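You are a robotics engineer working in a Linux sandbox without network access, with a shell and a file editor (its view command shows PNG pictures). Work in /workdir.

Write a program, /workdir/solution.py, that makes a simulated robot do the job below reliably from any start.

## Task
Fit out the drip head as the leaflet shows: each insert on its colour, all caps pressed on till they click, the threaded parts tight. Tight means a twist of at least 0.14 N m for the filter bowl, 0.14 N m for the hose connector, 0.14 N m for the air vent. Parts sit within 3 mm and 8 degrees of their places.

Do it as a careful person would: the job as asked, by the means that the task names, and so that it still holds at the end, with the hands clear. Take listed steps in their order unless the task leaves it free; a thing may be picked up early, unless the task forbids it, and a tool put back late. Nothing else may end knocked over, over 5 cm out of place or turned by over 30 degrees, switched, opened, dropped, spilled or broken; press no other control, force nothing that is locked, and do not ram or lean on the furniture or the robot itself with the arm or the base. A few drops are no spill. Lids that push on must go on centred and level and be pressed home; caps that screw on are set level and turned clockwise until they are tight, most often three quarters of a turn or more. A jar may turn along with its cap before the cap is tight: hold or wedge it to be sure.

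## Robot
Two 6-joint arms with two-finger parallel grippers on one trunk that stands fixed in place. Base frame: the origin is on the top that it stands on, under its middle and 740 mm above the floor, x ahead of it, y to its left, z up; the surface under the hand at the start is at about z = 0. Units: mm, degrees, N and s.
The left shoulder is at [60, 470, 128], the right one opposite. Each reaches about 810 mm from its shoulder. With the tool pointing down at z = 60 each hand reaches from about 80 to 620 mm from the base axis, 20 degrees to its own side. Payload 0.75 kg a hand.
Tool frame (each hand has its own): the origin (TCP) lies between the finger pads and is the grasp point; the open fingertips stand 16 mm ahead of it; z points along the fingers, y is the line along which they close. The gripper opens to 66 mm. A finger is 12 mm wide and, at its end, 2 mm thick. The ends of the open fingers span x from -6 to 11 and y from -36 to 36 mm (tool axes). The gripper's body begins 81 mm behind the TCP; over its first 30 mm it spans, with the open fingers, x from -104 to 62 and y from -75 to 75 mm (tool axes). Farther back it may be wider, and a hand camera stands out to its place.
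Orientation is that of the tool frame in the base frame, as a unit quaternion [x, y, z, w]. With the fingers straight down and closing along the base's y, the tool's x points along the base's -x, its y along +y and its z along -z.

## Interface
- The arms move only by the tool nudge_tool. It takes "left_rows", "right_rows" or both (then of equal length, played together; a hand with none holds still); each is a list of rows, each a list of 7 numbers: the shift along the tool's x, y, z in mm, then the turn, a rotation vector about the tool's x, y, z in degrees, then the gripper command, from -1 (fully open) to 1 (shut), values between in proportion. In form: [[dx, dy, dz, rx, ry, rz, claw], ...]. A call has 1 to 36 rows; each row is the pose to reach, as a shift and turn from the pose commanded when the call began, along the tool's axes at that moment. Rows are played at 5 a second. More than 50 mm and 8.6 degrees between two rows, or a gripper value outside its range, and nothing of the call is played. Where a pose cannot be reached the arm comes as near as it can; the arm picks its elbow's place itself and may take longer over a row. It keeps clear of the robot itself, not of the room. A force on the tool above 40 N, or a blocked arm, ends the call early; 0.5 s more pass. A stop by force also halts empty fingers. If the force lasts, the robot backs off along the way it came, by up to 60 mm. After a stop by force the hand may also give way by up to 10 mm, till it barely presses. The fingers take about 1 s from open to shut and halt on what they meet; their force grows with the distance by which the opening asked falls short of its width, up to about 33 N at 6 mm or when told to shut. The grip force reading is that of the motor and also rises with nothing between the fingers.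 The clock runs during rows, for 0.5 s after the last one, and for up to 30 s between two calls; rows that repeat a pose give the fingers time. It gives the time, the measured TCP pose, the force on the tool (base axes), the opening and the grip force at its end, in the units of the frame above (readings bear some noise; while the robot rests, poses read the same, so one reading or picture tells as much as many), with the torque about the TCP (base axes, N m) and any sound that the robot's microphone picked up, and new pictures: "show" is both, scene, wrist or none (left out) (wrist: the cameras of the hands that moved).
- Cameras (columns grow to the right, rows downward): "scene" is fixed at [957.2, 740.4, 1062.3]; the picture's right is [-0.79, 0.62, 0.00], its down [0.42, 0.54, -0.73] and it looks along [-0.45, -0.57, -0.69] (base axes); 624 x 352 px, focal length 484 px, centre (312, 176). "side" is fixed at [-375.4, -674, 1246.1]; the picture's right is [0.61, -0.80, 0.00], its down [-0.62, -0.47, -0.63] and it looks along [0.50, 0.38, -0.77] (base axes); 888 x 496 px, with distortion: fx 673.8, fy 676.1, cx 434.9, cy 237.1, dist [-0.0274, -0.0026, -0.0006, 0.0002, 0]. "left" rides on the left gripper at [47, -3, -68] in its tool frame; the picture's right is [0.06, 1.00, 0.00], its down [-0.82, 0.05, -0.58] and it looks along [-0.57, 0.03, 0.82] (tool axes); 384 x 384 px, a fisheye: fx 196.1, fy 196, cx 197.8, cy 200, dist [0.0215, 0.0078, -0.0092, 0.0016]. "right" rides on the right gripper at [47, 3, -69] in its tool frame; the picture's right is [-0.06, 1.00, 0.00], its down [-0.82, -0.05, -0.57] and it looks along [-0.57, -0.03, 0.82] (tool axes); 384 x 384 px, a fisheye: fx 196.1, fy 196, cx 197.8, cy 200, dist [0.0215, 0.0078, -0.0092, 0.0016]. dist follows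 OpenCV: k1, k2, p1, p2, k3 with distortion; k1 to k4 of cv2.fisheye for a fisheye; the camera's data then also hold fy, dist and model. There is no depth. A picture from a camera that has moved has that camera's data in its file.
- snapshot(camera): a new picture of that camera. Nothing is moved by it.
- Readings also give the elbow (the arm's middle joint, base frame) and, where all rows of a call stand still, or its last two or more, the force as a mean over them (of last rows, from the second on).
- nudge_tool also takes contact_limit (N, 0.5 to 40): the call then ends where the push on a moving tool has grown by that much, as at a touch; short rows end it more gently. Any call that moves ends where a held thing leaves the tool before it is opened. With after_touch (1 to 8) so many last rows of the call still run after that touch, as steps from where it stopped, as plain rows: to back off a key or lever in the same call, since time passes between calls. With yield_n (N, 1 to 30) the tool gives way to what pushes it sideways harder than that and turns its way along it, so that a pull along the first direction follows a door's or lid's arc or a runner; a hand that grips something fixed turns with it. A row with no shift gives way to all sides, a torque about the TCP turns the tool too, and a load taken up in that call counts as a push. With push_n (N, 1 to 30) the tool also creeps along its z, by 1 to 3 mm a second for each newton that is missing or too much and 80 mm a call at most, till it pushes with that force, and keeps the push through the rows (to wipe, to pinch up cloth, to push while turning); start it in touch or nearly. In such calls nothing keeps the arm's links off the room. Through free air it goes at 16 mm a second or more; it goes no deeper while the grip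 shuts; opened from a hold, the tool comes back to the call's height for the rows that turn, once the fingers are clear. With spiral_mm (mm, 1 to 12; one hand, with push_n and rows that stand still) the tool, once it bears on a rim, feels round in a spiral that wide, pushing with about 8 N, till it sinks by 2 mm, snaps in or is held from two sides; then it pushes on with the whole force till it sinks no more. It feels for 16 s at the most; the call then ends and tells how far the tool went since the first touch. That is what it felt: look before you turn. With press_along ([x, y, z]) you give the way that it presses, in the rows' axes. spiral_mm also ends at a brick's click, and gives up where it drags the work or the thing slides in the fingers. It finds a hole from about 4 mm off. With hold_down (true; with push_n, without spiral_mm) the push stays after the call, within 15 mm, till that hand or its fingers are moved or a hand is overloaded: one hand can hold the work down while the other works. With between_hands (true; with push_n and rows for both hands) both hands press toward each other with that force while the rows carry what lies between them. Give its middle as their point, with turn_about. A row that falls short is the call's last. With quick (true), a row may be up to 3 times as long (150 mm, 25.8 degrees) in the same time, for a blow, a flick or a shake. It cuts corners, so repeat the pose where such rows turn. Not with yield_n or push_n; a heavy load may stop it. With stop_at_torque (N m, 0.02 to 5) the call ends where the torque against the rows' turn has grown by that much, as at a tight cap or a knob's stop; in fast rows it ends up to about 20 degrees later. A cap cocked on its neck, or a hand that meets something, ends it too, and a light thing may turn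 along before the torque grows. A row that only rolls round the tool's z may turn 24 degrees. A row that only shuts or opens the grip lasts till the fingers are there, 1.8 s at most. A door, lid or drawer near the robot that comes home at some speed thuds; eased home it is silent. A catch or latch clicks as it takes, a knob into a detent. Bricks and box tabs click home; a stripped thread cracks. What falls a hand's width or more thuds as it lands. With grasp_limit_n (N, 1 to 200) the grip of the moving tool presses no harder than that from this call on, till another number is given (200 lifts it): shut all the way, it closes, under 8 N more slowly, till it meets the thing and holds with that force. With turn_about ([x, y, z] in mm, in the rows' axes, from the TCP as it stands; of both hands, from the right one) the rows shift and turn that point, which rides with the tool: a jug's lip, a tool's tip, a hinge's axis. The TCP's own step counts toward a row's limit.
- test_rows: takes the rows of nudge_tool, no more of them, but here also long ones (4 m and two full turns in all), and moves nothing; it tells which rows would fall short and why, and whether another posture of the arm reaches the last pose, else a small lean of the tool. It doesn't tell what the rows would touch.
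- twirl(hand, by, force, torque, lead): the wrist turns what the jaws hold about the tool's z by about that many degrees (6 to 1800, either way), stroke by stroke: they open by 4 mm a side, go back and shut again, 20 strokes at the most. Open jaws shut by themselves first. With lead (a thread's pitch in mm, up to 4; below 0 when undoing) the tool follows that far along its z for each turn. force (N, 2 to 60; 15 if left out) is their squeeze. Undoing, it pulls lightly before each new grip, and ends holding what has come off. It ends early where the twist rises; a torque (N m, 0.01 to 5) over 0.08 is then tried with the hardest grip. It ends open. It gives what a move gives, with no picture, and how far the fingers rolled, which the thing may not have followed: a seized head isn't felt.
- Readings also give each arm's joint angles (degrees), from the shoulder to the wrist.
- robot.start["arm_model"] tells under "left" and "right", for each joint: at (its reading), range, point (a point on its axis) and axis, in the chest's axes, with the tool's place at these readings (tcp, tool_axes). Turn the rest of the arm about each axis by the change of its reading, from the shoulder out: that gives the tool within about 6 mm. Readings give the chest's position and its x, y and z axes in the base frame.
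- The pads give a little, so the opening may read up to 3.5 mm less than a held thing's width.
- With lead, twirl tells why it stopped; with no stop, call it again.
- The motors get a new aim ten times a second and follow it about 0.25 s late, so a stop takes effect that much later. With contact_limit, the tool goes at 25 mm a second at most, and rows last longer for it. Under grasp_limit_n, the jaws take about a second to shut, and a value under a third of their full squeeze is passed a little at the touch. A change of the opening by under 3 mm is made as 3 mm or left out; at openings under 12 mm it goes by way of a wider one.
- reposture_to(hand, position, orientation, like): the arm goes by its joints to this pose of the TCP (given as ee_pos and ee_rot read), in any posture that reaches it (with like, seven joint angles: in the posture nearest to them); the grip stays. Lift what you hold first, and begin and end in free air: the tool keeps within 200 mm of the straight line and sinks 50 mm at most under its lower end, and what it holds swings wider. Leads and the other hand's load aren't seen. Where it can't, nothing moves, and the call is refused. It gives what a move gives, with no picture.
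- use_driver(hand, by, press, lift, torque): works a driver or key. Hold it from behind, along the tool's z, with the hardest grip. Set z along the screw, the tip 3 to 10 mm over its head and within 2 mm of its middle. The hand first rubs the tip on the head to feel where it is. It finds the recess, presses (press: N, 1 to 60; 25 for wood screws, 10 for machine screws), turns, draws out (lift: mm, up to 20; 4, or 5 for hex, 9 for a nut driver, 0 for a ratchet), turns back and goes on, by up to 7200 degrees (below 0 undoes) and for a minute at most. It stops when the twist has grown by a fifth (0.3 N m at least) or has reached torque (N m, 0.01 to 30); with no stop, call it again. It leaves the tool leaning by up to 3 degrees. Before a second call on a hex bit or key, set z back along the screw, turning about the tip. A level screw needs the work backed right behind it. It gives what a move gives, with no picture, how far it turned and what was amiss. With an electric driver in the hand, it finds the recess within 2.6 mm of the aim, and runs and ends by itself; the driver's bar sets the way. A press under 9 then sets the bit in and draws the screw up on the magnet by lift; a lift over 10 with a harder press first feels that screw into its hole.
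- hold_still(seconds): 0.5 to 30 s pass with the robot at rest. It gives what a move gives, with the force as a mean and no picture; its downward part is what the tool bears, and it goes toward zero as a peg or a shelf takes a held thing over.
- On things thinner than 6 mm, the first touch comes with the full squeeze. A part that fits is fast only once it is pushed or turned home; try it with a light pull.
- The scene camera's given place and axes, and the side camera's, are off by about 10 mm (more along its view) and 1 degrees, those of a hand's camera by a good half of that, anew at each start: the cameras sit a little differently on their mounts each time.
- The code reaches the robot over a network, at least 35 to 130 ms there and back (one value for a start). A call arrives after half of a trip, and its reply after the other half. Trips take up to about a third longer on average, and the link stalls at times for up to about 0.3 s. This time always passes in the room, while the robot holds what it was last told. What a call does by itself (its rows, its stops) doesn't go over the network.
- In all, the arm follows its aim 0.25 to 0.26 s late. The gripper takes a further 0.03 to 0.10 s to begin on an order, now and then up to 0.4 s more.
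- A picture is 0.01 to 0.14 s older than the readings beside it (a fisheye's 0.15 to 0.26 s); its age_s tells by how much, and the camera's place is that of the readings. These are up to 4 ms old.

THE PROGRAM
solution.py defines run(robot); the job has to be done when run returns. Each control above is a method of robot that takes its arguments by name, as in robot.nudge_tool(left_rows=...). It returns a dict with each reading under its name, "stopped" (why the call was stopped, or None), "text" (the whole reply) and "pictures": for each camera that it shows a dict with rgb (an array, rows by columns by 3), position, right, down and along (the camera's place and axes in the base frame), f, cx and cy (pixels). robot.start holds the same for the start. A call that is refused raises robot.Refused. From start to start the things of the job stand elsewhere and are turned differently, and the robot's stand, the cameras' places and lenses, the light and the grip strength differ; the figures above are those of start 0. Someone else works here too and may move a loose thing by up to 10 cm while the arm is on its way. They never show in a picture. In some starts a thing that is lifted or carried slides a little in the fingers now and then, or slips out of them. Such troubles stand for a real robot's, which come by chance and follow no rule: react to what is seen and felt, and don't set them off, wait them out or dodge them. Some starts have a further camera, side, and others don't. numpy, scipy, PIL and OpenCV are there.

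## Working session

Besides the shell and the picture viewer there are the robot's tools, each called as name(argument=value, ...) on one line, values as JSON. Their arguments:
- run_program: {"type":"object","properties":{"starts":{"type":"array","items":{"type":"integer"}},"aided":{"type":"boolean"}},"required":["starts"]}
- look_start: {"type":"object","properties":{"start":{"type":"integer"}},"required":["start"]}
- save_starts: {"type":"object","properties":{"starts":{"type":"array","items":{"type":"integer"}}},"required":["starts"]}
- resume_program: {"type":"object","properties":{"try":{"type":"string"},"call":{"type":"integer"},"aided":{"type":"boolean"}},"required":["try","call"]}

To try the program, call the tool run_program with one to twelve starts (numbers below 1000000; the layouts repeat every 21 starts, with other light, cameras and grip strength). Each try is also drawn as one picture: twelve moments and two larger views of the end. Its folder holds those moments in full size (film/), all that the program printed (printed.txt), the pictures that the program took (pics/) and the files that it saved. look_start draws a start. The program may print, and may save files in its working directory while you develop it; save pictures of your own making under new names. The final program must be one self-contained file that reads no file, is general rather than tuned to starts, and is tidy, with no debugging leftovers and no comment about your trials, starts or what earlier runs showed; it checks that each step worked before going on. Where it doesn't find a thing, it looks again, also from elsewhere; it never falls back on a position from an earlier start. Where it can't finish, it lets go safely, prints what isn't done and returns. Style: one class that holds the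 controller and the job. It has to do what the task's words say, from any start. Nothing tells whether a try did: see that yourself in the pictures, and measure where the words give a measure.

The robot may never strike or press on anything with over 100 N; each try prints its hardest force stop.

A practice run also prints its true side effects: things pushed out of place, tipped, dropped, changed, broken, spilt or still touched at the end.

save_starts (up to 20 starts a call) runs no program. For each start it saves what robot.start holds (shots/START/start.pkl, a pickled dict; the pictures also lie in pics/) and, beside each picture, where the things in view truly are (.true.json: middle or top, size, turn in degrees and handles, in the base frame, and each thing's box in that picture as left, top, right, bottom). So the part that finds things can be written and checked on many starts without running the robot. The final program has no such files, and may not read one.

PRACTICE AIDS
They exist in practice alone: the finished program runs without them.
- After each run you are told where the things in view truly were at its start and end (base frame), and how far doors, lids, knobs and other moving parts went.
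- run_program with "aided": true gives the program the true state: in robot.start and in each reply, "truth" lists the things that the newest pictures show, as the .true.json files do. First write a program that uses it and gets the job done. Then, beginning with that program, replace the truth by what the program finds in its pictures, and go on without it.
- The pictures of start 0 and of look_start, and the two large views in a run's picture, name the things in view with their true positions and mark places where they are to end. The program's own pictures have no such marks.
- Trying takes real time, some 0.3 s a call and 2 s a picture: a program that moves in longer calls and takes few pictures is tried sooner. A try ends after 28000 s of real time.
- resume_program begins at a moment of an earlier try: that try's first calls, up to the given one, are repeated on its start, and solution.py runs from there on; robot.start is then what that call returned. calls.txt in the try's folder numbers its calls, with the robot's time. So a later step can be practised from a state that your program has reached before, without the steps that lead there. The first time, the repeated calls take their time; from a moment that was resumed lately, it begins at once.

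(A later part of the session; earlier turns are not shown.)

```bash
cd /workdir && ls && wc -l src/*.py && cat src/a_head.py && cat src/b_math.py
```

```text
__pycache__
build.sh
cam.py
core.py
dev.py
exp_base.py
fit0.py
kin.py
kin2.py
lib0.py
offline.py
pics
runs
shapefit.py
shots
solution.py
src
start0
t1.py
t10.py
t11.py
t12.py
t13.py
t14.py
t15.py
t16.py
t17.py
t18.py
t19.py
t2.py
t20.py
t21.py
t22.py
t23.py
t24.py
t25.py
t26.py
t27.py
t28.py
t29.py
t3.py
t30.py
t31.py
t4.py
t5.py
t6.py
t7.py
t8.py
t9.py
tmp
   84 src/a_head.py
  338 src/b_math.py
  291 src/c_core.py
   67 src/d_survey.py
  162 src/e_parts.py
  100 src/f_plan.py
  145 src/g_hands.py
   57 src/h_job.py
 1244 total
"""Fits out the drip head: inserts, clear caps, blanking caps, filter screen, bowl, connector and vent.

The hand cameras do all the measuring. The drip head serves as the calibration target for the arms' joint
offsets, the fingers as that for the cameras' mounts. Poses are 4 x 4 matrices; units are mm and degrees.
"""
from types import SimpleNamespace as Record

import cv2
import numpy as np
from scipy.optimize import least_squares
from scipy.spatial.transform import Rotation

HANDS = ("left", "right")
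UP = np.array([0.0, 0.0, 1.0])

# The arms: shoulder places, link offsets, joint limits kept by the planner, and the joints' friction play.
SHOULDER = {"left": np.array([60.0, 470.0, 128.0]), "right": np.array([60.0, -470.0, 128.0])}
JOINT_SIGN = {"left": np.array([-1, 1, 1, -1, 1, -1]), "right": np.ones(6)}
LINKS = np.array([[0, 0, 0], [59.55, 0, 300], [0, 0, 300], [0, 0, 0], [0, 0, 0], [0, 0, 199.8]])
JOINT_LOW = np.array([-150, -90, 26, -120, 12, -165])
JOINT_HIGH = np.array([150, 64, 170, 120, 121, 165])
JOINT_PLAY = np.array([0.08, 1.0, 0.38, 0.12, 0.2, 0.18])
JOINT_STIFFNESS = np.array([80, 430, 227, 20, 37, 10]) * np.pi / 180
FULL_OPENING = 66.0

# A finger's outline as its hand's camera sees it: (from, to, samples), y counted from the half opening.
FINGER_EDGES = [((14.6, 15.18, -15.53), (8.5, 1.85, 14.5), 20),
                ((7.3, 0.25, 14.16), (2.8, 0.24, 13.57), 6),
                ((-3.0, 0.48, 8.6), (-24.1, 6.5, -50.1), 30)]
FINGER_SHADE = [[(8.5, 0.2, 15.5), (0, 0.2, 14), (-33, 9, -76), (-20, 30, -95), (20, 70, -85), (28, 70, -62),
                 (22, 31, -51)],
                [(27, 12, -42), (27, 50, -42), (32, 50, -75), (10, 12, -75)]]
PINCH = (3.5, 0.0, 12.0)

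# Colours as they look once the table's wood has been balanced to WOOD.
WOOD = np.array([225.0, 172.0, 100.0])
COLOURS = {"board": (205, 150, 90), "grey": (128, 122, 116), "thread": (95, 90, 85), "dark": (60, 55, 50),
           "red": (205, 55, 45), "blue": (50, 90, 170), "yellow": (225, 185, 45), "clear": (185, 175, 150),
           "milky": (200, 190, 175),
           "orange": (215, 100, 35), "green": (55, 135, 55), "mesh": (150, 100, 50)}

# The drip head in its own frame: origin on the table under the middle of the outlets, y toward the filter.
OUTLETS = [(x, y, colour) for x, row in ((-28, ("dark", "blue", "red", "yellow")), (28, ("yellow", "dark", "blue", "red")))
           for y, colour in zip((-75, -25, 25, 75), row)]
SOCKET, STUDS = (0, 143.2), {"connector": (-34, 208.7), "vent": (34, 208.7)}
HEAD_CYLINDERS = ([(x, y, r, z0, z1, c) for x, y, colour in OUTLETS
                   for r, z0, z1, c in ((18.5, 38, 39.1, colour), (13.3, 39.1, 46.1, "dark"), (9.7, 46.1, 55.6, "dark"))]
                  + [(*SOCKET, 27.9, 12, 38, "grey"), (*SOCKET, 20.4, 38, 48.9, "thread"), (*SOCKET, 5.8, 48.9, 66, "thread")]
                  + [(*stud, 8.8, 36.7, 50, "grey") for stud in STUDS.values()])
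HEAD_BOXES = [((-59.7, -101.5, 12), (59.7, 103.4, 38)), ((-50.1, 194.1, 12), (50.1, 223.5, 36.7)),
              ((-9, 100, 16), (9, 200, 34))]

# The loose parts as stacks of cylinders (radius, from, to, colour), upright on the table.
INSERTS, THREADED = ("red", "blue", "yellow"), ("bowl", "connector", "vent")
SHAPES = {**{colour: [(5.8, 0.5, 33.4, colour)] for colour in INSERTS},
          "cap": [(13.2, 0, 28.2, "clear"), (13.4, 28.2, 30.8, "milky")],
          "blank": [(13.5, 0, 15.3, "dark")],
          "screen": [(14.6, 0, 6.8, "red"), (13.5, 6.8, 48.4, "mesh"), (14.6, 48.4, 55.2, "red")],
          "bowl": [(27, 0, 14.5, "dark"), (23.9, 14.5, 63, "dark"), (21, 63, 66, "dark")],
          "connector": [(15.6, 0, 17, "orange"), (7.9, 17, 40, "orange"), (6.4, 40, 44, "orange")],
          "vent": [(15.5, 0, 14.5, "green"), (13.7, 14.5, 29, "green"), (10.1, 29, 37, "green"), (4, 37, 41, "green")]}

# Where each part is pinched: the height above its foot, and its width there.
GRIPS = {**{colour: (25, 12) for colour in INSERTS}, "cap": (22, 27), "blank": (9, 27), "screen": (44, 28),
         "bowl": (52, 48), "connector": (12, 31), "vent": (11, 31)}

# Heights of a part's foot on the head: where it first meets its place, and where it is home.
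ENTRY = {**{colour: 56 for colour in INSERTS}, "cap": 56, "blank": 56, "screen": 66, "bowl": 50, "connector": 50, "vent": 50}
HOME = {**{colour: 38 for colour in INSERTS}, "cap": 46, "blank": 46, "screen": 40, "bowl": 38, "connector": 37, "vent": 37}

# The robot's own bases and its camera post, as cylinders on the table.
STANDS = ([(*SHOULDER[hand][:2], radius, 0, top) for hand in HANDS for radius, top in ((104, 20), (62, 190))]
          + [(0, 0, 48, 0, 60), (-5, 0, 35, 0, 130), (-30, 0, 35, 0, 400)])
MAP_CORNER, MAP_CELL, MAP_SIZE = np.array([-150.0, -800.0, 0.0]), 5.0, (190, 300)

# The part of each shape that shows a tint, where that is not all of it.
KINDS_BY_TINT = {"red": ("red", "screen"), "blue": ("blue",), "yellow": ("yellow",), "orange": ("connector",),
                 "green": ("vent",), "grey": ("cap", "blank", "bowl")}
TINTED = {"cap": [(13.4, 26, 31, "milky")], "screen": SHAPES["screen"][2:]}
BOARD = ((-72, -112, 0), (72, 232, 12))

# The wooden rack that stands loose on the table, in its own frame.
RACK_PLATE = ((-71, -47, 0), (71, 47, 10))
RACK_COLLARS = [(x, y, 11, 10, 23) for x in (-50, 0, 50) for y in (-25, 25)]
def turn(rotvec):
    """Rotation matrix of a rotation vector in degrees."""
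    return Rotation.from_rotvec(rotvec, degrees=True).as_matrix()


def rotvec(matrix):
    return Rotation.from_matrix(matrix).as_rotvec(degrees=True)


def pose(position=(0, 0, 0), axes=np.eye(3)):
    position, axes = np.asarray(position, float), np.asarray(axes, float)
    out = np.zeros(np.broadcast_shapes(position.shape[:-1], axes.shape[:-2]) + (4, 4))
    out[..., :3, :3], out[..., :3, 3], out[..., 3, 3] = axes, position, 1
    return out


def step(vector):
    """The pose that a shift and a rotation vector, six numbers in all, stand for."""
    vector = np.asarray(vector, float)
    return pose(vector[..., :3], turn(vector[..., 3:]))


def unstep(matrix):
    return np.concatenate([matrix[..., :3, 3], rotvec(matrix[..., :3, :3])], -1)


def shifted(matrix, shift):
    return pose(matrix[..., :3, 3] + shift, matrix[..., :3, :3])


def carry(matrix, points):
    return np.asarray(points, float) @ matrix[:3, :3].T + matrix[:3, 3]


def unit(vectors):
    return vectors / (np.linalg.norm(vectors, axis=-1, keepdims=True) + 1e-9)


def angle_between(a, b):
    return np.degrees(np.arccos(np.clip(np.sum(unit(a) * unit(b), -1), -1, 1)))


def axis_turn(axis, degrees):
    """Rotation matrices about y (axis 1) or z (axis 2)."""
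    c, s = np.cos(np.radians(degrees)), np.sin(np.radians(degrees))
    i, j = (axis + 1) % 3, (axis + 2) % 3
    out = np.zeros(np.shape(degrees) + (3, 3))
    out[..., axis, axis], out[..., i, i], out[..., j, j], out[..., j, i], out[..., i, j] = 1, c, c, s, -s
    return out


def forward(hand, joints):
    """Tool poses at these joint angles."""
    position, axes = SHOULDER[hand], np.eye(3)
    for k, axis in enumerate((2, 1, 1, 2, 1, 2)):
        axes = axes @ axis_turn(axis, joints[..., k])
        position = position + axes @ LINKS[k]
    return pose(position, axes)


def tool_rates(hand, joints, point=(0, 0, 0)):
    """How far a point of the tool moves for a degree of each joint."""
    places = forward(hand, joints + np.vstack([np.zeros(6), 0.01 * np.eye(6)]))[:, :3] @ (*point, 1)
    return (places[1:] - places[0]) / 0.01


def inverse(hand, tool):
    """Elbow-up joint angles for these tool poses; out of reach, the arm comes out straight."""
    axes = tool[..., :3, :3]
    wrist = tool[..., :3, 3] - LINKS[5, 2] * axes[..., 2] - SHOULDER[hand]
    upper, fore, crank = np.linalg.norm(LINKS[1]), LINKS[2, 2], np.arctan2(LINKS[1, 0], LINKS[1, 2])
    bend = np.arccos(np.clip((np.sum(wrist ** 2, -1) - upper ** 2 - fore ** 2) / (2 * upper * fore), -1, 1))
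    lean = (np.arctan2(np.hypot(wrist[..., 0], wrist[..., 1]), wrist[..., 2])
            - np.arctan2(fore * np.sin(bend), upper + fore * np.cos(bend)))
    waist = np.arctan2(wrist[..., 1], wrist[..., 0])
    rest = np.swapaxes(axis_turn(2, np.degrees(waist)) @ axis_turn(1, np.degrees(lean + bend)), -1, -2) @ axes
    return np.degrees(np.stack([waist, lean - crank, bend + crank, np.arctan2(rest[..., 1, 2], rest[..., 0, 2]),
                                np.arccos(np.clip(rest[..., 2, 2], -1, 1)),
                                np.arctan2(rest[..., 2, 1], -rest[..., 2, 0])], -1))


def joint_margin(hand, tool):
    joints = inverse(hand, tool)
    return np.minimum(joints - JOINT_LOW, JOINT_HIGH - joints).min(-1)


def hand_axes(heading, pitch=0.0):
    """Tool axes with the camera looking toward the heading, and the fingers pitched that way from straight down."""
    return axis_turn(2, heading) @ axis_turn(1, 180 - np.asarray(pitch, float))


def bearing(hand, point):
    return np.degrees(np.arctan2(point[1] - SHOULDER[hand][1], point[0] - SHOULDER[hand][0]))


def project(lens, points):
    """Pixels of points given in the frame of a fisheye camera."""
    off_axis = np.hypot(points[..., 0], points[..., 1]) + 1e-9
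    theta = np.arctan2(off_axis, points[..., 2])
    scale = theta * np.polyval([*lens["dist"][::-1], 1], theta ** 2) / off_axis
    return points[..., :2] * scale[..., None] * (lens["f"], lens["fy"]) + (lens["cx"], lens["cy"])


def unproject(lens, pixels):
    flat = (np.asarray(pixels, float) - (lens["cx"], lens["cy"])) / (lens["f"], lens["fy"])
    bent = np.linalg.norm(flat, axis=-1, keepdims=True) + 1e-9
    theta = bent
    for _ in range(4):
        theta = bent / np.polyval([*lens["dist"][::-1], 1], theta ** 2)
    return np.concatenate([flat / bent * np.sin(theta), np.cos(theta)], -1)


def sample(image, pixels):
    """Bilinear values of an image; zero outside it."""
    flat = np.asarray(pixels, np.float32).reshape(-1, 2)
    padded = np.pad(flat, ((0, 1024 - len(flat) % 1024), (0, 0))).reshape(-1, 1024, 2)
    values = cv2.remap(image, padded, None, cv2.INTER_LINEAR).reshape(-1, *image.shape[2:])
    return values[:len(flat)].reshape(pixels.shape[:-1] + image.shape[2:])


def tints(image):
    """Masks of the colours that matter, in a picture balanced on the table's wood."""
    logs = np.log(image + 8)
    warm, golden, light = logs[..., 0] - logs[..., 1], logs[..., 1] - logs[..., 2], image[..., 1]
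    excess = golden - np.interp(light, (60, 170, 210, 250), (0.58, 0.51, 0.45, 0.36))
    sallow = cv2.GaussianBlur(golden - warm, (0, 0), 1)
    sallow -= np.maximum(cv2.medianBlur(np.clip(sallow * 250, 0, 255).astype(np.uint8), 71) / 250, 0.26)
    ruddy = warm > np.maximum(0.22 + 0.4 * golden, 0.4)
    found = {"red": ruddy & (golden < warm - 0.1),
             "orange": ruddy & (golden >= warm - 0.1),
             "yellow": (warm > -0.1) & (warm < 0.42) & (excess > -0.05) & (sallow > np.interp(light, (70, 200), (0.3, 0.1))),
             "green": (warm < -0.12) & (golden > 0.22),
             "blue": (golden < -0.08) & (warm < 0.1)}
    found["blue"] |= grown(found["blue"], 2) & (excess < -0.25) & (warm < 0.22)
    plain = ~np.any(list(found.values()), 0)
    found["grey"] = plain & ((excess < -0.16) | (light < 50))
    found["wood"] = plain & ~found["grey"]
    return found


def cast(eye, rays, cylinders, boxes=()):
    """Distance, index (-1 for none) and whether it is an end face, of the first solid that each ray meets."""
    solids = np.array([c[:5] for c in cylinders], float)
    rays = np.where(np.abs(rays) < 1e-9, 1e-9, rays)
    offset = eye[:2] - solids[:, :2]
    a, b = np.sum(rays[:, :2] ** 2, 1)[:, None], rays[:, :2] @ offset.T
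    root = b * b - a * (np.sum(offset ** 2, 1) - solids[:, 2] ** 2)
    wall_in, wall_out = ((-b + s * np.sqrt(np.maximum(root, 0))) / a for s in (-1, 1))
    low, high = ((solids[:, k] - eye[2]) / rays[:, 2:] for k in (3, 4))
    enter = np.maximum(wall_in, np.minimum(low, high))
    met = (root > 0) & (enter > 0) & (enter < np.minimum(wall_out, np.maximum(low, high)))
    distances, ends = [np.where(met, enter, np.inf)], [enter > wall_in]
    for corners in boxes:
        planes = (np.array(corners)[:, None] - eye) / rays
        enter = planes.min(0).max(1, keepdims=True)
        distances.append(np.where((enter > 0) & (enter < planes.max(0).min(1, keepdims=True)), enter, np.inf))
        ends.append(planes.min(0)[:, 2:] == enter)
    distances, rows = np.hstack(distances), np.arange(len(rays))
    first = distances.argmin(1)
    nearest = distances[rows, first]
    return nearest, np.where(np.isfinite(nearest), first, -1), np.hstack(ends)[rows, first] | np.isinf(nearest)


def edge_points(eye, cylinders, boxes=(), spacing=2.5):
    """Points, tangents and owners' indices along the rims and the sides of solids as seen from the eye."""
    groups = []
    for k, (x, y, radius, z0, z1, _) in enumerate(cylinders):
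        around = np.linspace(0, 2 * np.pi, max(20, int(6.3 * radius / spacing)), endpoint=False)
        spokes = np.c_[np.cos(around), np.sin(around), 0 * around]
        groups += [(radius * spokes + (x, y, z), np.cross(UP, spokes), k) for z in ((z0, z1) if z1 - z0 > 2 else (z1,))]
        graze = np.arccos(min(1, radius / np.hypot(eye[0] - x, eye[1] - y)))
        heights = np.arange(z0 + spacing / 2, z1 - 1, spacing)[:, None] * UP
        for side in np.arctan2(eye[1] - y, eye[0] - x) + np.array([-graze, graze]):
            groups.append((heights + (x + radius * np.cos(side), y + radius * np.sin(side), 0), 0 * heights + UP, k))
    for k, corners in enumerate(boxes):
        rounding = 2.0
        inner = np.array(corners) + [[rounding], [-rounding]]
        for along, side, level in np.ndindex(2, 2, 2):
            run = np.arange(inner[0, along] + 2, inner[1, along] - 2, 1.8 * spacing)
            points, tangents = np.zeros((2, len(run), 3))
            points[:, along], points[:, 1 - along], points[:, 2] = run, inner[side, 1 - along], inner[level, 2]
            tangents[:, along] = 1
            out = unit(np.cross(points - eye, tangents))
            out *= np.sign(out[:, 1 - along] * (side - 0.5) + out[:, 2] * (level - 0.5))[:, None]
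            groups.append((points + rounding * out, tangents, len(cylinders) + k))
    return (np.vstack([g[0] for g in groups]), np.vstack([g[1] for g in groups]),
            np.concatenate([np.full(len(g[0]), g[2]) for g in groups]))


def image_normals(lens, body, points, tangents):
    """Pixels of a body's edge points, and the unit normals of its edges there; the body's pose is in the camera's frame."""
    pixels = project(lens, carry(body, points))
    along = unit(project(lens, carry(body, points + 0.1 * tangents)) - pixels)
    return pixels, along[:, ::-1] * (-1, 1)


def find_steps(image, pixels, normals, contrasts, reach):
    """Offsets along the normals, and weights, of the nearby colour steps most like the expected contrasts."""
    offsets = np.arange(-reach - 1.5, reach + 1.6, 0.5)
    size = np.linalg.norm(contrasts, axis=1)
    profiles = np.sum(sample(image, pixels[:, None] + offsets[:, None] * normals[:, None]) * unit(contrasts)[:, None], 2)
    slopes, offsets = profiles[:, 4:] - profiles[:, :-4], offsets[2:-2]
    best = (slopes * np.exp(-0.5 * (offsets / reach) ** 2))[:, 1:-1].argmax(1) + 1
    before, peak, after = (slopes[np.arange(len(best)), best + k] for k in (-1, 0, 1))
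    found = (peak >= before) & (peak >= after) & (peak > np.maximum(0.2 * size, 5))
    return (offsets[best] + 0.25 * (before - after) / np.minimum(before - 2 * peak + after, -1e-6),
            found * np.clip(peak / 30, 0, 1))


def track(view, body, edges, spread, reaches, pivot=np.eye(4)):
    """Moves a body (posed in the camera's frame) till its edges lie on those of the picture.

    edges(body, reach) gives points, pixels, normals and contrasts. The spread is how far the first pose may be off, as a
    step in the pivot frame, which is given in the body's.
    """
    prior, moved = np.diag(1 / np.asarray(spread, float) ** 2), np.zeros(6)
    before, after = body @ pivot, np.linalg.inv(pivot)
    information, share, count = np.zeros((6, 6)), 0.0, 0
    for reach in reaches:
        points, pixels, normals, contrasts = edges(before @ step(moved) @ after, reach)
        if len(points) < 8:
            return Record(pose=body, information=np.zeros((6, 6)), share=0.0, count=0, moved=0 * moved)
        offsets, strength = find_steps(view.image, pixels, normals, contrasts, reach)
        goals, points = pixels + offsets[:, None] * normals, carry(after, points)
        for _ in range(3):
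            trials = before @ step(moved + np.vstack([np.zeros(6), 0.01 * np.eye(6)]))
            misses = np.array([np.sum((project(view.lens, carry(t, points)) - goals) * normals, 1) for t in trials])
            slopes = (misses[1:] - misses[0]) / 0.01
            weights = strength / (1 + (misses[0] / (reach / 4)) ** 2) / (reach / 2) ** 2
            information = (slopes * weights) @ slopes.T
            moved = moved - np.linalg.solve(information + prior, slopes @ (weights * misses[0]) + prior @ moved)
        fitting = (strength > 0) & (np.abs(misses[0]) < 0.8)
        share, count = fitting.mean(), int(fitting.sum())
    return Record(pose=before @ step(moved) @ after, information=information, share=share, count=count, moved=moved)


def placed(shape, x=0.0, y=0.0, z=0.0):
    """A part's cylinders with its foot at this point."""
    return [(x, y, radius, z + z0, z + z1, colour) for radius, z0, z1, colour in shape]


def silhouette(view, body, shape):
    """The mask of a part that has this pose in the base frame."""
    mask, around = np.zeros(view.image.shape[:2], bool), np.linspace(0, 2 * np.pi, 16, endpoint=False)
    for radius, *ends, _ in shape:
        rims = np.vstack([np.c_[radius * np.cos(around), radius * np.sin(around), z + 0 * around] for z in ends])
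        mask |= shadow(view, carry(body, rims))
    return mask


def shadow(view, points):
    """The mask of the convex body round these points."""
    corners = cv2.convexHull(pixels_of(view, points).astype(np.float32))[:, 0]
    return cv2.fillConvexPoly(np.zeros(view.image.shape[:2], np.uint8), np.round(corners * 8).astype(np.int32), 1, shift=3) > 0


def grown(mask, pixels):
    return cv2.dilate(mask.astype(np.uint8), cv2.getStructuringElement(cv2.MORPH_ELLIPSE, (2 * pixels + 1,) * 2)) > 0


def resting(kind, spot, floor=0.0, tip=0.0, heading=0.0):
    """The pose of a part with its middle over the spot: upright, or tipped by 90 or 180 degrees toward the heading."""
    length, radius = SHAPES[kind][-1][2], max(c[0] for c in SHAPES[kind])
    axes = axis_turn(2, heading) @ axis_turn(1, tip)
    return pose((spot[0], spot[1], floor + (radius if tip == 90 else length / 2)) - axes[:, 2] * length / 2, axes)


def middle(part):
    return carry(part.pose, (0, 0, SHAPES[part.kind][-1][2] / 2))


def among(part, parts):
    return any(part is other for other in parts)


def displacement(kind, old, new):
    """The least motion that takes a part from one pose to the other, whichever end is which."""
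    centre = (0, 0, SHAPES[kind][-1][2] / 2)
    axis = new[:3, 2] if new[:3, 2] @ old[:3, 2] >= 0 else -new[:3, 2]
    axes = turn(unit(np.cross(old[:3, 2], axis)) * angle_between(old[:3, 2], axis))
    return pose(carry(new, centre) - axes @ carry(old, centre), axes)


def on_level(view, pixels, height):
    """Where the rays of these pixels meet the level of that height."""
    rays = unproject(view.lens, pixels) @ view.camera[:3, :3].T
    return view.camera[:3, 3] + rays * ((height - view.camera[2, 3]) / np.minimum(rays[..., 2], -1e-3))[..., None]


def pixels_of(view, points):
    return project(view.lens, carry(np.linalg.inv(view.camera), points))


def level_grid(view, height, cell, half):
    """A square grid of points at this height under the camera."""
    grid = np.stack(np.meshgrid(*[np.arange(-half, half) * cell] * 2, [0], indexing="ij"), -1)[:, :, 0]
    return grid + (*view.camera[:2, 3], height)


def best_placement(grid, marks, headings):
    """The support for, and the pose on the table of, the pattern whose marks (x, y, map) gather most from their maps."""
    cell, best = grid[1, 0, 0] - grid[0, 0, 0], (-np.inf, None)
    for heading in headings:
        axes = axis_turn(2, heading)
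        support = sum(np.roll(values, np.round(-axes[:2, :2] @ (x, y) / cell).astype(int), (0, 1)) for x, y, values in marks)
        if support.max() > best[0]:
            best = (support.max(), pose(grid[np.unravel_index(support.argmax(), support.shape)] * (1, 1, 0), axes))
    return best


def box_gap(frame, box, points):
    """How far the points are from a box that stands on the table; negative within it."""
    local = carry(np.linalg.inv(frame), points)
    beyond = np.maximum(np.subtract((*box[0][:2], -999), local), local - box[1])
    return np.linalg.norm(np.maximum(beyond, 0), axis=-1) + np.minimum(beyond.max(-1), 0)


def spun(body, degrees):
    """The pose turned about its own z."""
    return body @ pose(np.zeros(np.shape(degrees) + (3,)), axis_turn(2, degrees))


def hand_points(opening):
    """Points on the outside of a hand, and the room that each needs round it."""
    share = np.linspace(0, 1, 12)[:, None, None] ** 1.5
    tip, root = (np.array([(x, y, z) for x in np.linspace(*xs, 4) for y in ys])
                 for xs, ys, z in (((-4, 10), (0, 2.5), 15.5), ((-33, 27), (9, 42), -76)))
    finger = ((1 - share) * tip + share * root).reshape(-1, 3) + (0, opening / 2, 0)
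    body = [(x, y, z, 12) for x in np.linspace(-96, 54, 8) for y in np.linspace(-67, 67, 7) for z in (-89, -135)
            if z == -89 or x in (-96, 54) or abs(y) == 67]
    rest = np.array(body + [(47, 0, -76, 24), (0, 0, -150, 50), (0, 0, -200, 50)])
    return np.vstack([finger, finger * (1, -1, 1), rest[:, :3]]), np.r_[np.zeros(2 * len(finger)), rest[:, 3]]


def nominal_hold(kind, slant):
    """A part's pose in the tool's frame, when the tool is pitched by the slant while the part is upright."""
    axes = axis_turn(1, slant - 180)
    return pose(np.subtract((1.0 if kind in THREADED else PINCH[0], *PINCH[1:]), axes[:, 2] * GRIPS[kind][0]), axes)
```

```bash
cd /workdir && cat src/c_core.py src/d_survey.py
```

```text
class DripHeadJob:
    """The controller of both arms and the job that they do."""

    class Setback(Exception):
        """A step did not work out; it may be tried again."""

    def __init__(self, robot):
        self.robot = robot
        self.reading = robot.start
        self.arms = {hand: self.new_arm(hand) for hand in HANDS}
        self.head = None
        self.sightings = []
        self.fitted = []
        self.parts = []
        self.wood_seen = np.zeros(MAP_SIZE, bool)
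        self.walls = self.table = self.rack = None
        self.cells = np.stack(np.meshgrid(*map(np.arange, (*MAP_SIZE, 1)), indexing="ij"), -1)[:, :, 0] * MAP_CELL + MAP_CORNER
        self.chance = np.random.default_rng(0)

    def new_arm(self, hand):
        camera = self.reading["pictures"][hand]
        tool = pose(self.reading[hand + "_ee_pos"], Rotation.from_quat(self.reading[hand + "_ee_rot"]).as_matrix())
        seen = pose(camera["position"], turn(rotvec(np.array([camera["right"], camera["down"], camera["along"]]).T)))
        mount = np.linalg.inv(tool) @ seen
        rays = unproject(camera, np.stack(np.meshgrid(*map(np.arange, camera["rgb"].shape[1::-1])), -1))
        return Record(given_mount=mount, mount=mount, offsets=np.zeros(6), lag=np.zeros(6), local=np.eye(4),
                      opening=FULL_OPENING, held=None, hold=None, rays=rays, finger_fits=[])

    # ------------------------------------------------------------------ motion

    def call(self, name, **arguments):
        reply = getattr(self.robot, name)(**arguments)
        if "left_ee_pos" in reply:
            self.reading = reply
        return reply

    def joints(self, hand):
        """The joint angles as read, sharpened by the finer reading of the tool's place."""
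        coarse = np.delete(np.array(self.reading[hand + "_joint angles"], float), 2) * JOINT_SIGN[hand]
        rates = tool_rates(hand, coarse)
        miss = self.reading[hand + "_ee_pos"] - forward(hand, coarse)[:3, 3]
        return coarse + rates @ np.linalg.solve(rates.T @ rates + 3 * np.eye(3), miss)

    def width(self, hand):
        return self.reading[hand + "_gripper_width"]

    def tool(self, hand):
        """Where the tool truly is: the calibrated arm, corrected by the last look at the head."""
        arm = self.arms[hand]
        return forward(hand, self.joints(hand) + arm.offsets) @ arm.local

    def play(self, hand, poses, opening=None, rest=0, push=None, **options):
        """Sends one row for each true pose, leading each joint by its friction play.

        With push (N), the joints are led further, by as much as presses straight down that hard at the last row.
        """
        arm = self.arms[hand]
        if opening is not None:
            arm.opening = float(np.clip(opening, 0, FULL_OPENING))
        now = self.joints(hand)
        path = inverse(hand, np.array(poses) @ np.linalg.inv(arm.local)) - arm.offsets
        lag, aims = np.clip(arm.lag, -JOINT_PLAY, JOINT_PLAY), []
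        for change, joints in zip(np.diff(path, axis=0, prepend=now[None]), path):
            lag = np.clip(lag + change * np.maximum(JOINT_PLAY / 0.1, 1), -JOINT_PLAY, JOINT_PLAY)
            aims.append(joints + lag)
        if push is not None:
            torques = -np.degrees(tool_rates(hand, path[-1], PINCH)[:, 2]) / 1000
            aims = [aim + force * torques / JOINT_STIFFNESS for aim, force in zip(aims, np.broadcast_to(push, len(aims)))]
        aims += aims[-1:] * rest
        rows = unstep(np.linalg.inv(forward(hand, now + arm.lag)) @ forward(hand, np.array(aims)))
        claw = 1 - 2 * arm.opening / FULL_OPENING
        reply = self.call("nudge_tool", **{hand + "_rows": [[*row.tolist(), claw] for row in rows]}, **options)
        arm.lag = aims[-1] - self.joints(hand)
        if push is None or reply["stopped"]:
            arm.lag = np.clip(arm.lag, -JOINT_PLAY, JOINT_PLAY)
        return reply

    def between(self, start, goal, stride, swing=6.5):
        """Poses along the straight way, the start left out."""
        shift, spin = goal[:3, 3] - start[:3, 3], rotvec(goal[:3, :3] @ start[:3, :3].T)
        count = int(max(1, np.ceil(np.linalg.norm(shift) / stride), np.ceil(np.linalg.norm(spin) / swing)))
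        return [pose(start[:3, 3] + k / count * shift, turn(k / count * spin) @ start[:3, :3]) for k in range(1, count + 1)]

    def go(self, hand, *goals, stride=38.0, opening=None, look=False):
        """Moves through the goals in free air; gives the view from the last one if asked to look."""
        poses = [self.tool(hand)]
        for goal in goals:
            poses += self.between(poses[-1], goal, stride)
        return self.follow(hand, poses[1:], opening, look)

    def follow(self, hand, poses, opening=None, look=False):
        batches = [poses[k:k + 32] for k in range(0, len(poses), 32)]
        for batch in batches:
            last = batch is batches[-1]
            options = {"show": "wrist", "rest": 1} if look and last else {}
            reply = self.play(hand, batch, opening, **options)
            if reply["stopped"]:
                raise self.Setback(f"the {hand} hand was stopped: {reply['stopped']}")
            if np.linalg.norm(self.tool(hand)[:3, 3] - batch[-1][:3, 3]) > 30:
                raise self.Setback(f"the {hand} hand fell short of its goal")
        return self.view(hand, reply) if look else None

    def sweep(self, hand, start, goal):
        """Poses along the joints' even way between two poses, without the sag of that way."""
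        joints = inverse(hand, np.array([start, goal]))
        for count in range(1, 200):
            share = np.linspace(0, 1, count + 1)
            poses = forward(hand, joints[0] + share[:, None] * (joints[1] - joints[0]))
            poses[:, 2, 3] = np.maximum(poses[:, 2, 3], np.interp(share, (0, 1), (start[2, 3], goal[2, 3])))
            strides = unstep(np.linalg.inv(poses[:-1]) @ poses[1:])
            if np.linalg.norm(strides[:, :3], axis=1).max() < 36 and np.linalg.norm(strides[:, 3:], axis=1).max() < 7:
                break
        return [*poses[1:-1], goal]

    def raised(self, hand, low, height):
        """The pose above this one at the height, or as near to that as the arm reaches."""
        ladder = shifted(low, np.linspace(max(0, height - low[2, 3]), 0, 20)[:, None] * UP)
        reached = joint_margin(hand, ladder) > 5
        return ladder[reached.argmax()] if reached.any() else low

    def travel(self, hand, goal, opening=None, look=False):
        """Moves up, over all things and down to the goal, drawing the arm in where the way is narrow."""
        arm, start = self.arms[hand], self.tool(hand)
        height = max([66] + [c[4] for c in self.head_solids()]) + 40 + (GRIPS[arm.held.kind][0] if arm.held else 0)
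        ways = []
        if np.linalg.norm((goal - start)[:2, 3]) < 15 and np.linalg.norm(rotvec(goal[:3, :3] @ start[:3, :3].T)) < 12:
            return self.go(hand, goal, stride=20, opening=opening, look=look)
        for higher, nearer in ((0, 0), (0, 60), (60, 0), (60, 130), (130, 130)):
            above_start, above_goal = (self.raised(hand, end, height + higher) for end in (start, goal))
            over = self.sweep(hand, above_start, above_goal)
            if nearer:
                via = over[(len(over) - 1) // 2]
                via = shifted(via, nearer * unit((SHOULDER[hand] - via[:3, 3]) * (1, 1, 0)))
                if joint_margin(hand, via) < 0:
                    continue
                over = self.sweep(hand, above_start, via) + self.sweep(hand, via, above_goal)
            up = self.between(start, above_start, 30) if above_start[2, 3] > start[2, 3] + 8 else []
            down = self.between(above_goal, goal, 25) if above_goal[2, 3] > goal[2, 3] else []
            ways.append((self.clearance(np.array(over), arm.opening, arm.held, carried=arm.hold).min(), up + over + down))
            if ways[-1][0] > 15:
                break
        return self.follow(hand, max(ways, key=lambda way: way[0])[1], opening, look)

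    def grip(self, hand, opening, rest=0, **options):
        arm = self.arms[hand]
        arm.opening = float(np.clip(opening, 0, FULL_OPENING))
        row = [0.0] * 6 + [1 - 2 * arm.opening / FULL_OPENING]
        return self.call("nudge_tool", **{hand + "_rows": [row] * (1 + rest)}, **options)

    # ------------------------------------------------------------------ pictures

    def snap(self, hand):
        return self.view(hand, self.call("snapshot", camera=hand))

    def view(self, hand, reply):
        """A hand camera's picture, balanced on the table's wood, with the arm's state at that time."""
        arm, lens = self.arms[hand], reply["pictures"][hand]
        image = cv2.GaussianBlur(lens["rgb"].astype(np.float32), (0, 0), 0.5)
        view = Record(hand=hand, lens=lens, image=image, joints=self.joints(hand), width=self.width(hand),
                      camera=self.tool(hand) @ arm.mount)
        view.free = view.beyond_hand = self.past_the_hand(view)
        if arm.held:
            view.free = view.free * ~grown(silhouette(view, self.tool(hand) @ arm.hold, SHAPES[arm.held.kind]), 6)
        red, green, blue = image[view.free > 0].T
        woody = (red > 1.1 * green) & (red < 1.6 * green) & (green > 1.15 * blue) & (green < 2.4 * blue) & (red > 90)
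        if woody.sum() > 500:
            image *= (WOOD / np.median(image[view.free > 0][woody], 0)).astype(np.float32)
        view.tints = tints(image)
        return view

    def past_the_hand(self, view):
        """1 where the picture shows something other than the lens's rim or the gripper."""
        arm = self.arms[view.hand]
        shade = ((arm.rays[..., 2] < 0.47) | (arm.rays @ arm.mount[2, :3] < 0.1)).astype(np.uint8)
        for side in (-1, 1):
            for corners in FINGER_SHADE:
                rim = np.concatenate(np.linspace(corners, np.roll(corners, -1, 0), 8, endpoint=False, axis=1))
                rim = (rim + (0, view.width / 2, 0)) * (1, side, 1)
                cv2.fillPoly(shade, [project(view.lens, carry(np.linalg.inv(arm.mount), rim)).round().astype(np.int32)], 1)
        shade[[0, -1]] = shade[:, [0, -1]] = 1
        return 1 - cv2.dilate(shade, np.ones((5, 5), np.uint8)).astype(np.float32)

    # ------------------------------------------------------------------ calibration

    def measure_mount(self, view):
        """Finds where the camera sits on its hand from the outlines of the empty fingers."""
        arm = self.arms[view.hand]
        points = np.vstack([np.linspace(a, b, n) for a, b, n in FINGER_EDGES]) + (0, view.width / 2, 0)
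        tangents = np.vstack([np.tile(unit(np.subtract(b, a)), (n, 1)) for a, b, n in FINGER_EDGES])
        points, tangents = np.vstack([points, points * (1, -1, 1)]), np.vstack([tangents, tangents * (-1, 1, -1)])

        def edges(body, _=None):
            return (points, *image_normals(view.lens, body, points, tangents), np.full((len(points), 3), 60.0))

        origin = pose(arm.given_mount[:3, 3])
        guesses = np.stack(np.meshgrid(*(np.arange(-n, n + 1, 3.0) for n in (15, 12, 21))), -1).reshape(-1, 3)
        pixels = project(view.lens, (points - origin[:3, 3] - guesses[:, None]) @ arm.given_mount[:3, :3])
        across, light = 4 * edges(np.linalg.inv(arm.given_mount))[2], np.log(view.image.mean(2) + 30)
        support = np.clip(sample(light, pixels + across) - sample(light, pixels - across), -0.7, 0.7).sum(1)
        guess = shifted(arm.given_mount, guesses[support.argmax()])
        fit = track(view, np.linalg.inv(guess), edges, (6, 6, 6, 0.6, 0.6, 0.6), (6, 4, 3, 2, 2), origin)
        if fit.share < 0.5:
            return False
        arm.finger_fits.append((np.linalg.inv(fit.pose), origin, self.weights(fit.information, 0.15, 0.2)))
        if len(arm.finger_fits) == 1:
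            arm.mount = arm.finger_fits[0][0]
        return True

    @staticmethod
    def weights(information, shift, swing):
        """Whitens the misses of a fitted pose, allowing for this much error of the model as well."""
        spread = np.linalg.inv(information + 1e-4 * np.eye(6)) + np.diag([shift ** 2] * 3 + [swing ** 2] * 3)
        return np.linalg.cholesky(np.linalg.inv(spread)).T

    def head_solids(self):
        return HEAD_CYLINDERS + [c for part in self.fitted for c in placed(SHAPES[part.kind], *part.seat)]

    def head_edges(self, view, body):
        cylinders = self.head_solids()
        eye, axes = np.linalg.inv(body)[:3, 3], body[:3, :3]
        points, tangents, owners = edge_points(eye, HEAD_CYLINDERS, HEAD_BOXES[:2])
        on_box = owners >= len(HEAD_CYLINDERS)
        owners = owners + on_box * (len(cylinders) - len(HEAD_CYLINDERS))
        pixels, normals = image_normals(view.lens, body, points, tangents)
        keep = sample(view.free, pixels) > 0.99
        points, pixels, normals, owners, on_box = (a[keep] for a in (points, pixels, normals, owners, on_box))
        paints = np.array([COLOURS[c[5]] for c in cylinders] + [COLOURS["grey"]] * len(HEAD_BOXES) + [COLOURS["board"]])
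        hits = [cast(eye, unproject(view.lens, pixels + s * normals) @ axes, cylinders, HEAD_BOXES) for s in (-2.2, -0.6, 0.6, 2.2)]
        colours = [paints[index] * np.where(end, 1, 0.72)[:, None] for _, index, end in hits]
        distance = np.linalg.norm(points - eye, axis=1)
        seen = (((hits[1][1] == owners) | (hits[2][1] == owners)) & (np.minimum(hits[1][0], hits[2][0]) > distance - 7)
                & np.all([(h[1] < len(HEAD_CYLINDERS)) | (h[1] >= len(cylinders)) for h in hits], 0))
        plain = np.all(colours[0] == colours[1], 1) & np.all(colours[2] == colours[3], 1)
        contrasts = colours[3] - colours[0]
        size = np.linalg.norm(contrasts, axis=1)
        keep = seen & np.where(on_box, size > 80, plain & (size > 28))
        return points[keep], pixels[keep], normals[keep], contrasts[keep]

    def sight_head(self, view, rough=False, head=None):
        """Measures the camera's pose against the head; what the arm's model lacks becomes its local correction."""
        arm = self.arms[view.hand]
        modelled = forward(view.hand, view.joints + arm.offsets)
        body = np.linalg.inv(modelled @ arm.mount) @ (self.head if head is None else head)
        spread, reaches = ((12, 12, 12, 4, 4, 4), (10, 8, 6, 4, 3, 2, 2)) if rough else ((2, 2, 2, 0.5, 0.5, 0.5), (5, 3, 2))
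        fit = track(view, body, lambda b, _: self.head_edges(view, b), spread, reaches, np.linalg.inv(body))
        if fit.count < 50 or fit.share < 0.45:
            return None
        view.camera = self.head @ np.linalg.inv(fit.pose)
        arm.local = np.linalg.inv(modelled) @ view.camera @ np.linalg.inv(arm.mount)
        return Record(hand=view.hand, joints=view.joints, head=fit.pose, weights=self.weights(fit.information, 0.6, 0.2),
                      count=fit.count, share=fit.share)

    def calibrate(self):
        """Solves for the head's place, the joint offsets and the cameras' mounts from all sightings."""
        def unpack(x):
            return pose((x[0], x[1], 0), axis_turn(2, x[2])), dict(zip(HANDS, x[3:].reshape(2, 12)))

        def mount(hand, errors):
            given = self.arms[hand].given_mount
            return pose(given[:3, 3] + errors[6:9], turn(errors[9:]) @ given[:3, :3])

        def misses(x):
            head, errors = unpack(x)
            out = []
            for hand, arm in self.arms.items():
                out.append(errors[hand] / (1.1, 0.6, 0.6, 2.5, 2, 2.5, 6, 6, 9, 0.5, 0.5, 0.5))
                for measured, origin, weights in arm.finger_fits:
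                    out.append(weights @ unstep(np.linalg.inv(origin) @ measured @ np.linalg.inv(mount(hand, errors[hand])) @ origin))
                own = [s for s in self.sightings if s.hand == hand]
                if own:
                    cameras = forward(hand, np.array([s.joints for s in own]) + errors[hand][:6]) @ mount(hand, errors[hand])
                    gaps = unstep(np.linalg.inv(cameras) @ head @ np.linalg.inv([s.head for s in own]))
                    out.append(np.einsum("nij,nj->ni", [s.weights for s in own], gaps).ravel())
            return np.concatenate(out)

        start = [*self.head[:2, 3], rotvec(self.head[:3, :3])[2]]
        for arm in self.arms.values():
            start += [*arm.offsets, *(arm.mount - arm.given_mount)[:3, 3], *rotvec(arm.mount[:3, :3] @ arm.given_mount[:3, :3].T)]
        self.head, errors = unpack(least_squares(misses, start, loss="soft_l1", f_scale=2, max_nfev=12).x)
        for hand, arm in self.arms.items():
            arm.offsets, arm.mount, arm.local = errors[hand][:6], mount(hand, errors[hand]), np.eye(4)

    def spot_head(self, view):
        """The head's rough pose, from its pattern of coloured rings; None if it is not in view."""
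        grid = level_grid(view, 39, 3.0, 150)
        maps = {c: cv2.GaussianBlur(sample(view.tints[c] * view.free, pixels_of(view, grid)), (0, 0), 2.5)
                for c in (*INSERTS, "grey")}
        marks = ([(x, y, np.minimum(maps[c], 0.2) + 0.2 * maps[c]) for x, y, c in OUTLETS if c in INSERTS]
                 + [(0, y, np.minimum(maps["grey"], 0.2)) for y in (-50, 0, 50)])
        support, head = best_placement(grid, marks, range(0, 360, 4))
        return head if support > 1.1 else None

    # ------------------------------------------------------------------ finding the head

    def overlook(self, hand, point, distance, swing=0.0, pitch=0.0):
        """The tool pose whose camera has this point in the middle of its free field."""
        axes = hand_axes(bearing(hand, point) + swing, pitch)
        return pose(np.asarray(point, float) - distance * axes[:, 2] - axes @ self.arms[hand].given_mount[:3, 3], axes)

    def park(self, hand):
        goal = pose((300, np.sign(SHOULDER[hand][1]) * 440, 230), hand_axes(0))
        if np.linalg.norm((self.tool(hand) - goal)[:3, 3]) > 40:
            self.travel(hand, goal)

    def find_head(self):
        """Looks over the table till the head is found, first roughly and then by its edges."""
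        for hand, x, y in (("right", 320, -110), ("left", 320, 90), ("right", 300, -260), ("left", 300, 260),
                           ("right", 200, -110), ("left", 200, 110)):
            point, swing = (x, y, 39), -bearing(hand, (x, y)) / 2
            for distance in (230, 200, 180):
                view = self.look_at(hand, point, distance, swing)
                self.head = view and self.spot_head(view)
                if self.head is None:
                    break
                centred = np.linalg.norm(self.head[:2, 3] - point[:2]) < 50
                sighting = self.sight_head(view, rough=True) if centred else None
                if sighting:
                    self.sightings.append(sighting)
                    self.calibrate()
                    return
                point = carry(self.head, (0, 0, 39))
        raise self.Setback("the drip head was not found")

    def reachable_overlook(self, hand, point, distance, swing=0.0, pitch=0.0):
        """The same, with less swing and more pitch as far as the reach calls for it."""
        goals = [self.overlook(hand, point, distance, swing * share, pitch + more)
                 for share, mores in ((1, (0, 6, 12)), (0.6, (6, 12, 20)), (0.3, (12, 20, 28)), (0, (20, 28, 36, 44))) for more in mores]
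        return next((goal for goal in goals if joint_margin(hand, goal) > 8), None)

    def look_at(self, hand, point, distance, swing=0.0, pitch=0.0):
        """The view of a point from above; None if this hand can't get there safely."""
        goal = self.reachable_overlook(hand, point, distance, swing, pitch)
        if goal is None or self.clearance(goal[None], FULL_OPENING)[0] < 10:
            return None
        self.park(HANDS[hand == "left"])
        return self.travel(hand, goal, FULL_OPENING, look=True)

    def calibrate_arm(self, hand):
        """Sights the head from several postures."""
        side = np.sign(SHOULDER[hand][1])
        for y, distance, swing, pitch in ((10, 200, 30, 0), (40, 150, 60, 0), (0, 150, 85, 10), (30, 170, 10, 25),
                                          (50, 140, -15, 0), (30, 160, -55, 5), (60, 190, 30, -8)):
            point = carry(self.head, (0, side * y + 20 * (side > 0), 39))
            view = self.look_at(hand, point, distance, side * swing, pitch)
            if view:
                self.measure_mount(view)
                self.learn_from(view)
        if sum(s.hand == hand for s in self.sightings) < 4:
            raise self.Setback(f"the {hand} hand could not be calibrated on the drip head")

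    def learn_from(self, view):
        known = sum(s.hand == view.hand for s in self.sightings)
        sighting = self.sight_head(view, rough=known < 3)
        if sighting is None and known < 3 and (spotted := self.spot_head(view)) is not None:
            sighting = self.sight_head(view, rough=True, head=spotted)
        if sighting:
            self.sightings.append(sighting)
            self.calibrate()
```

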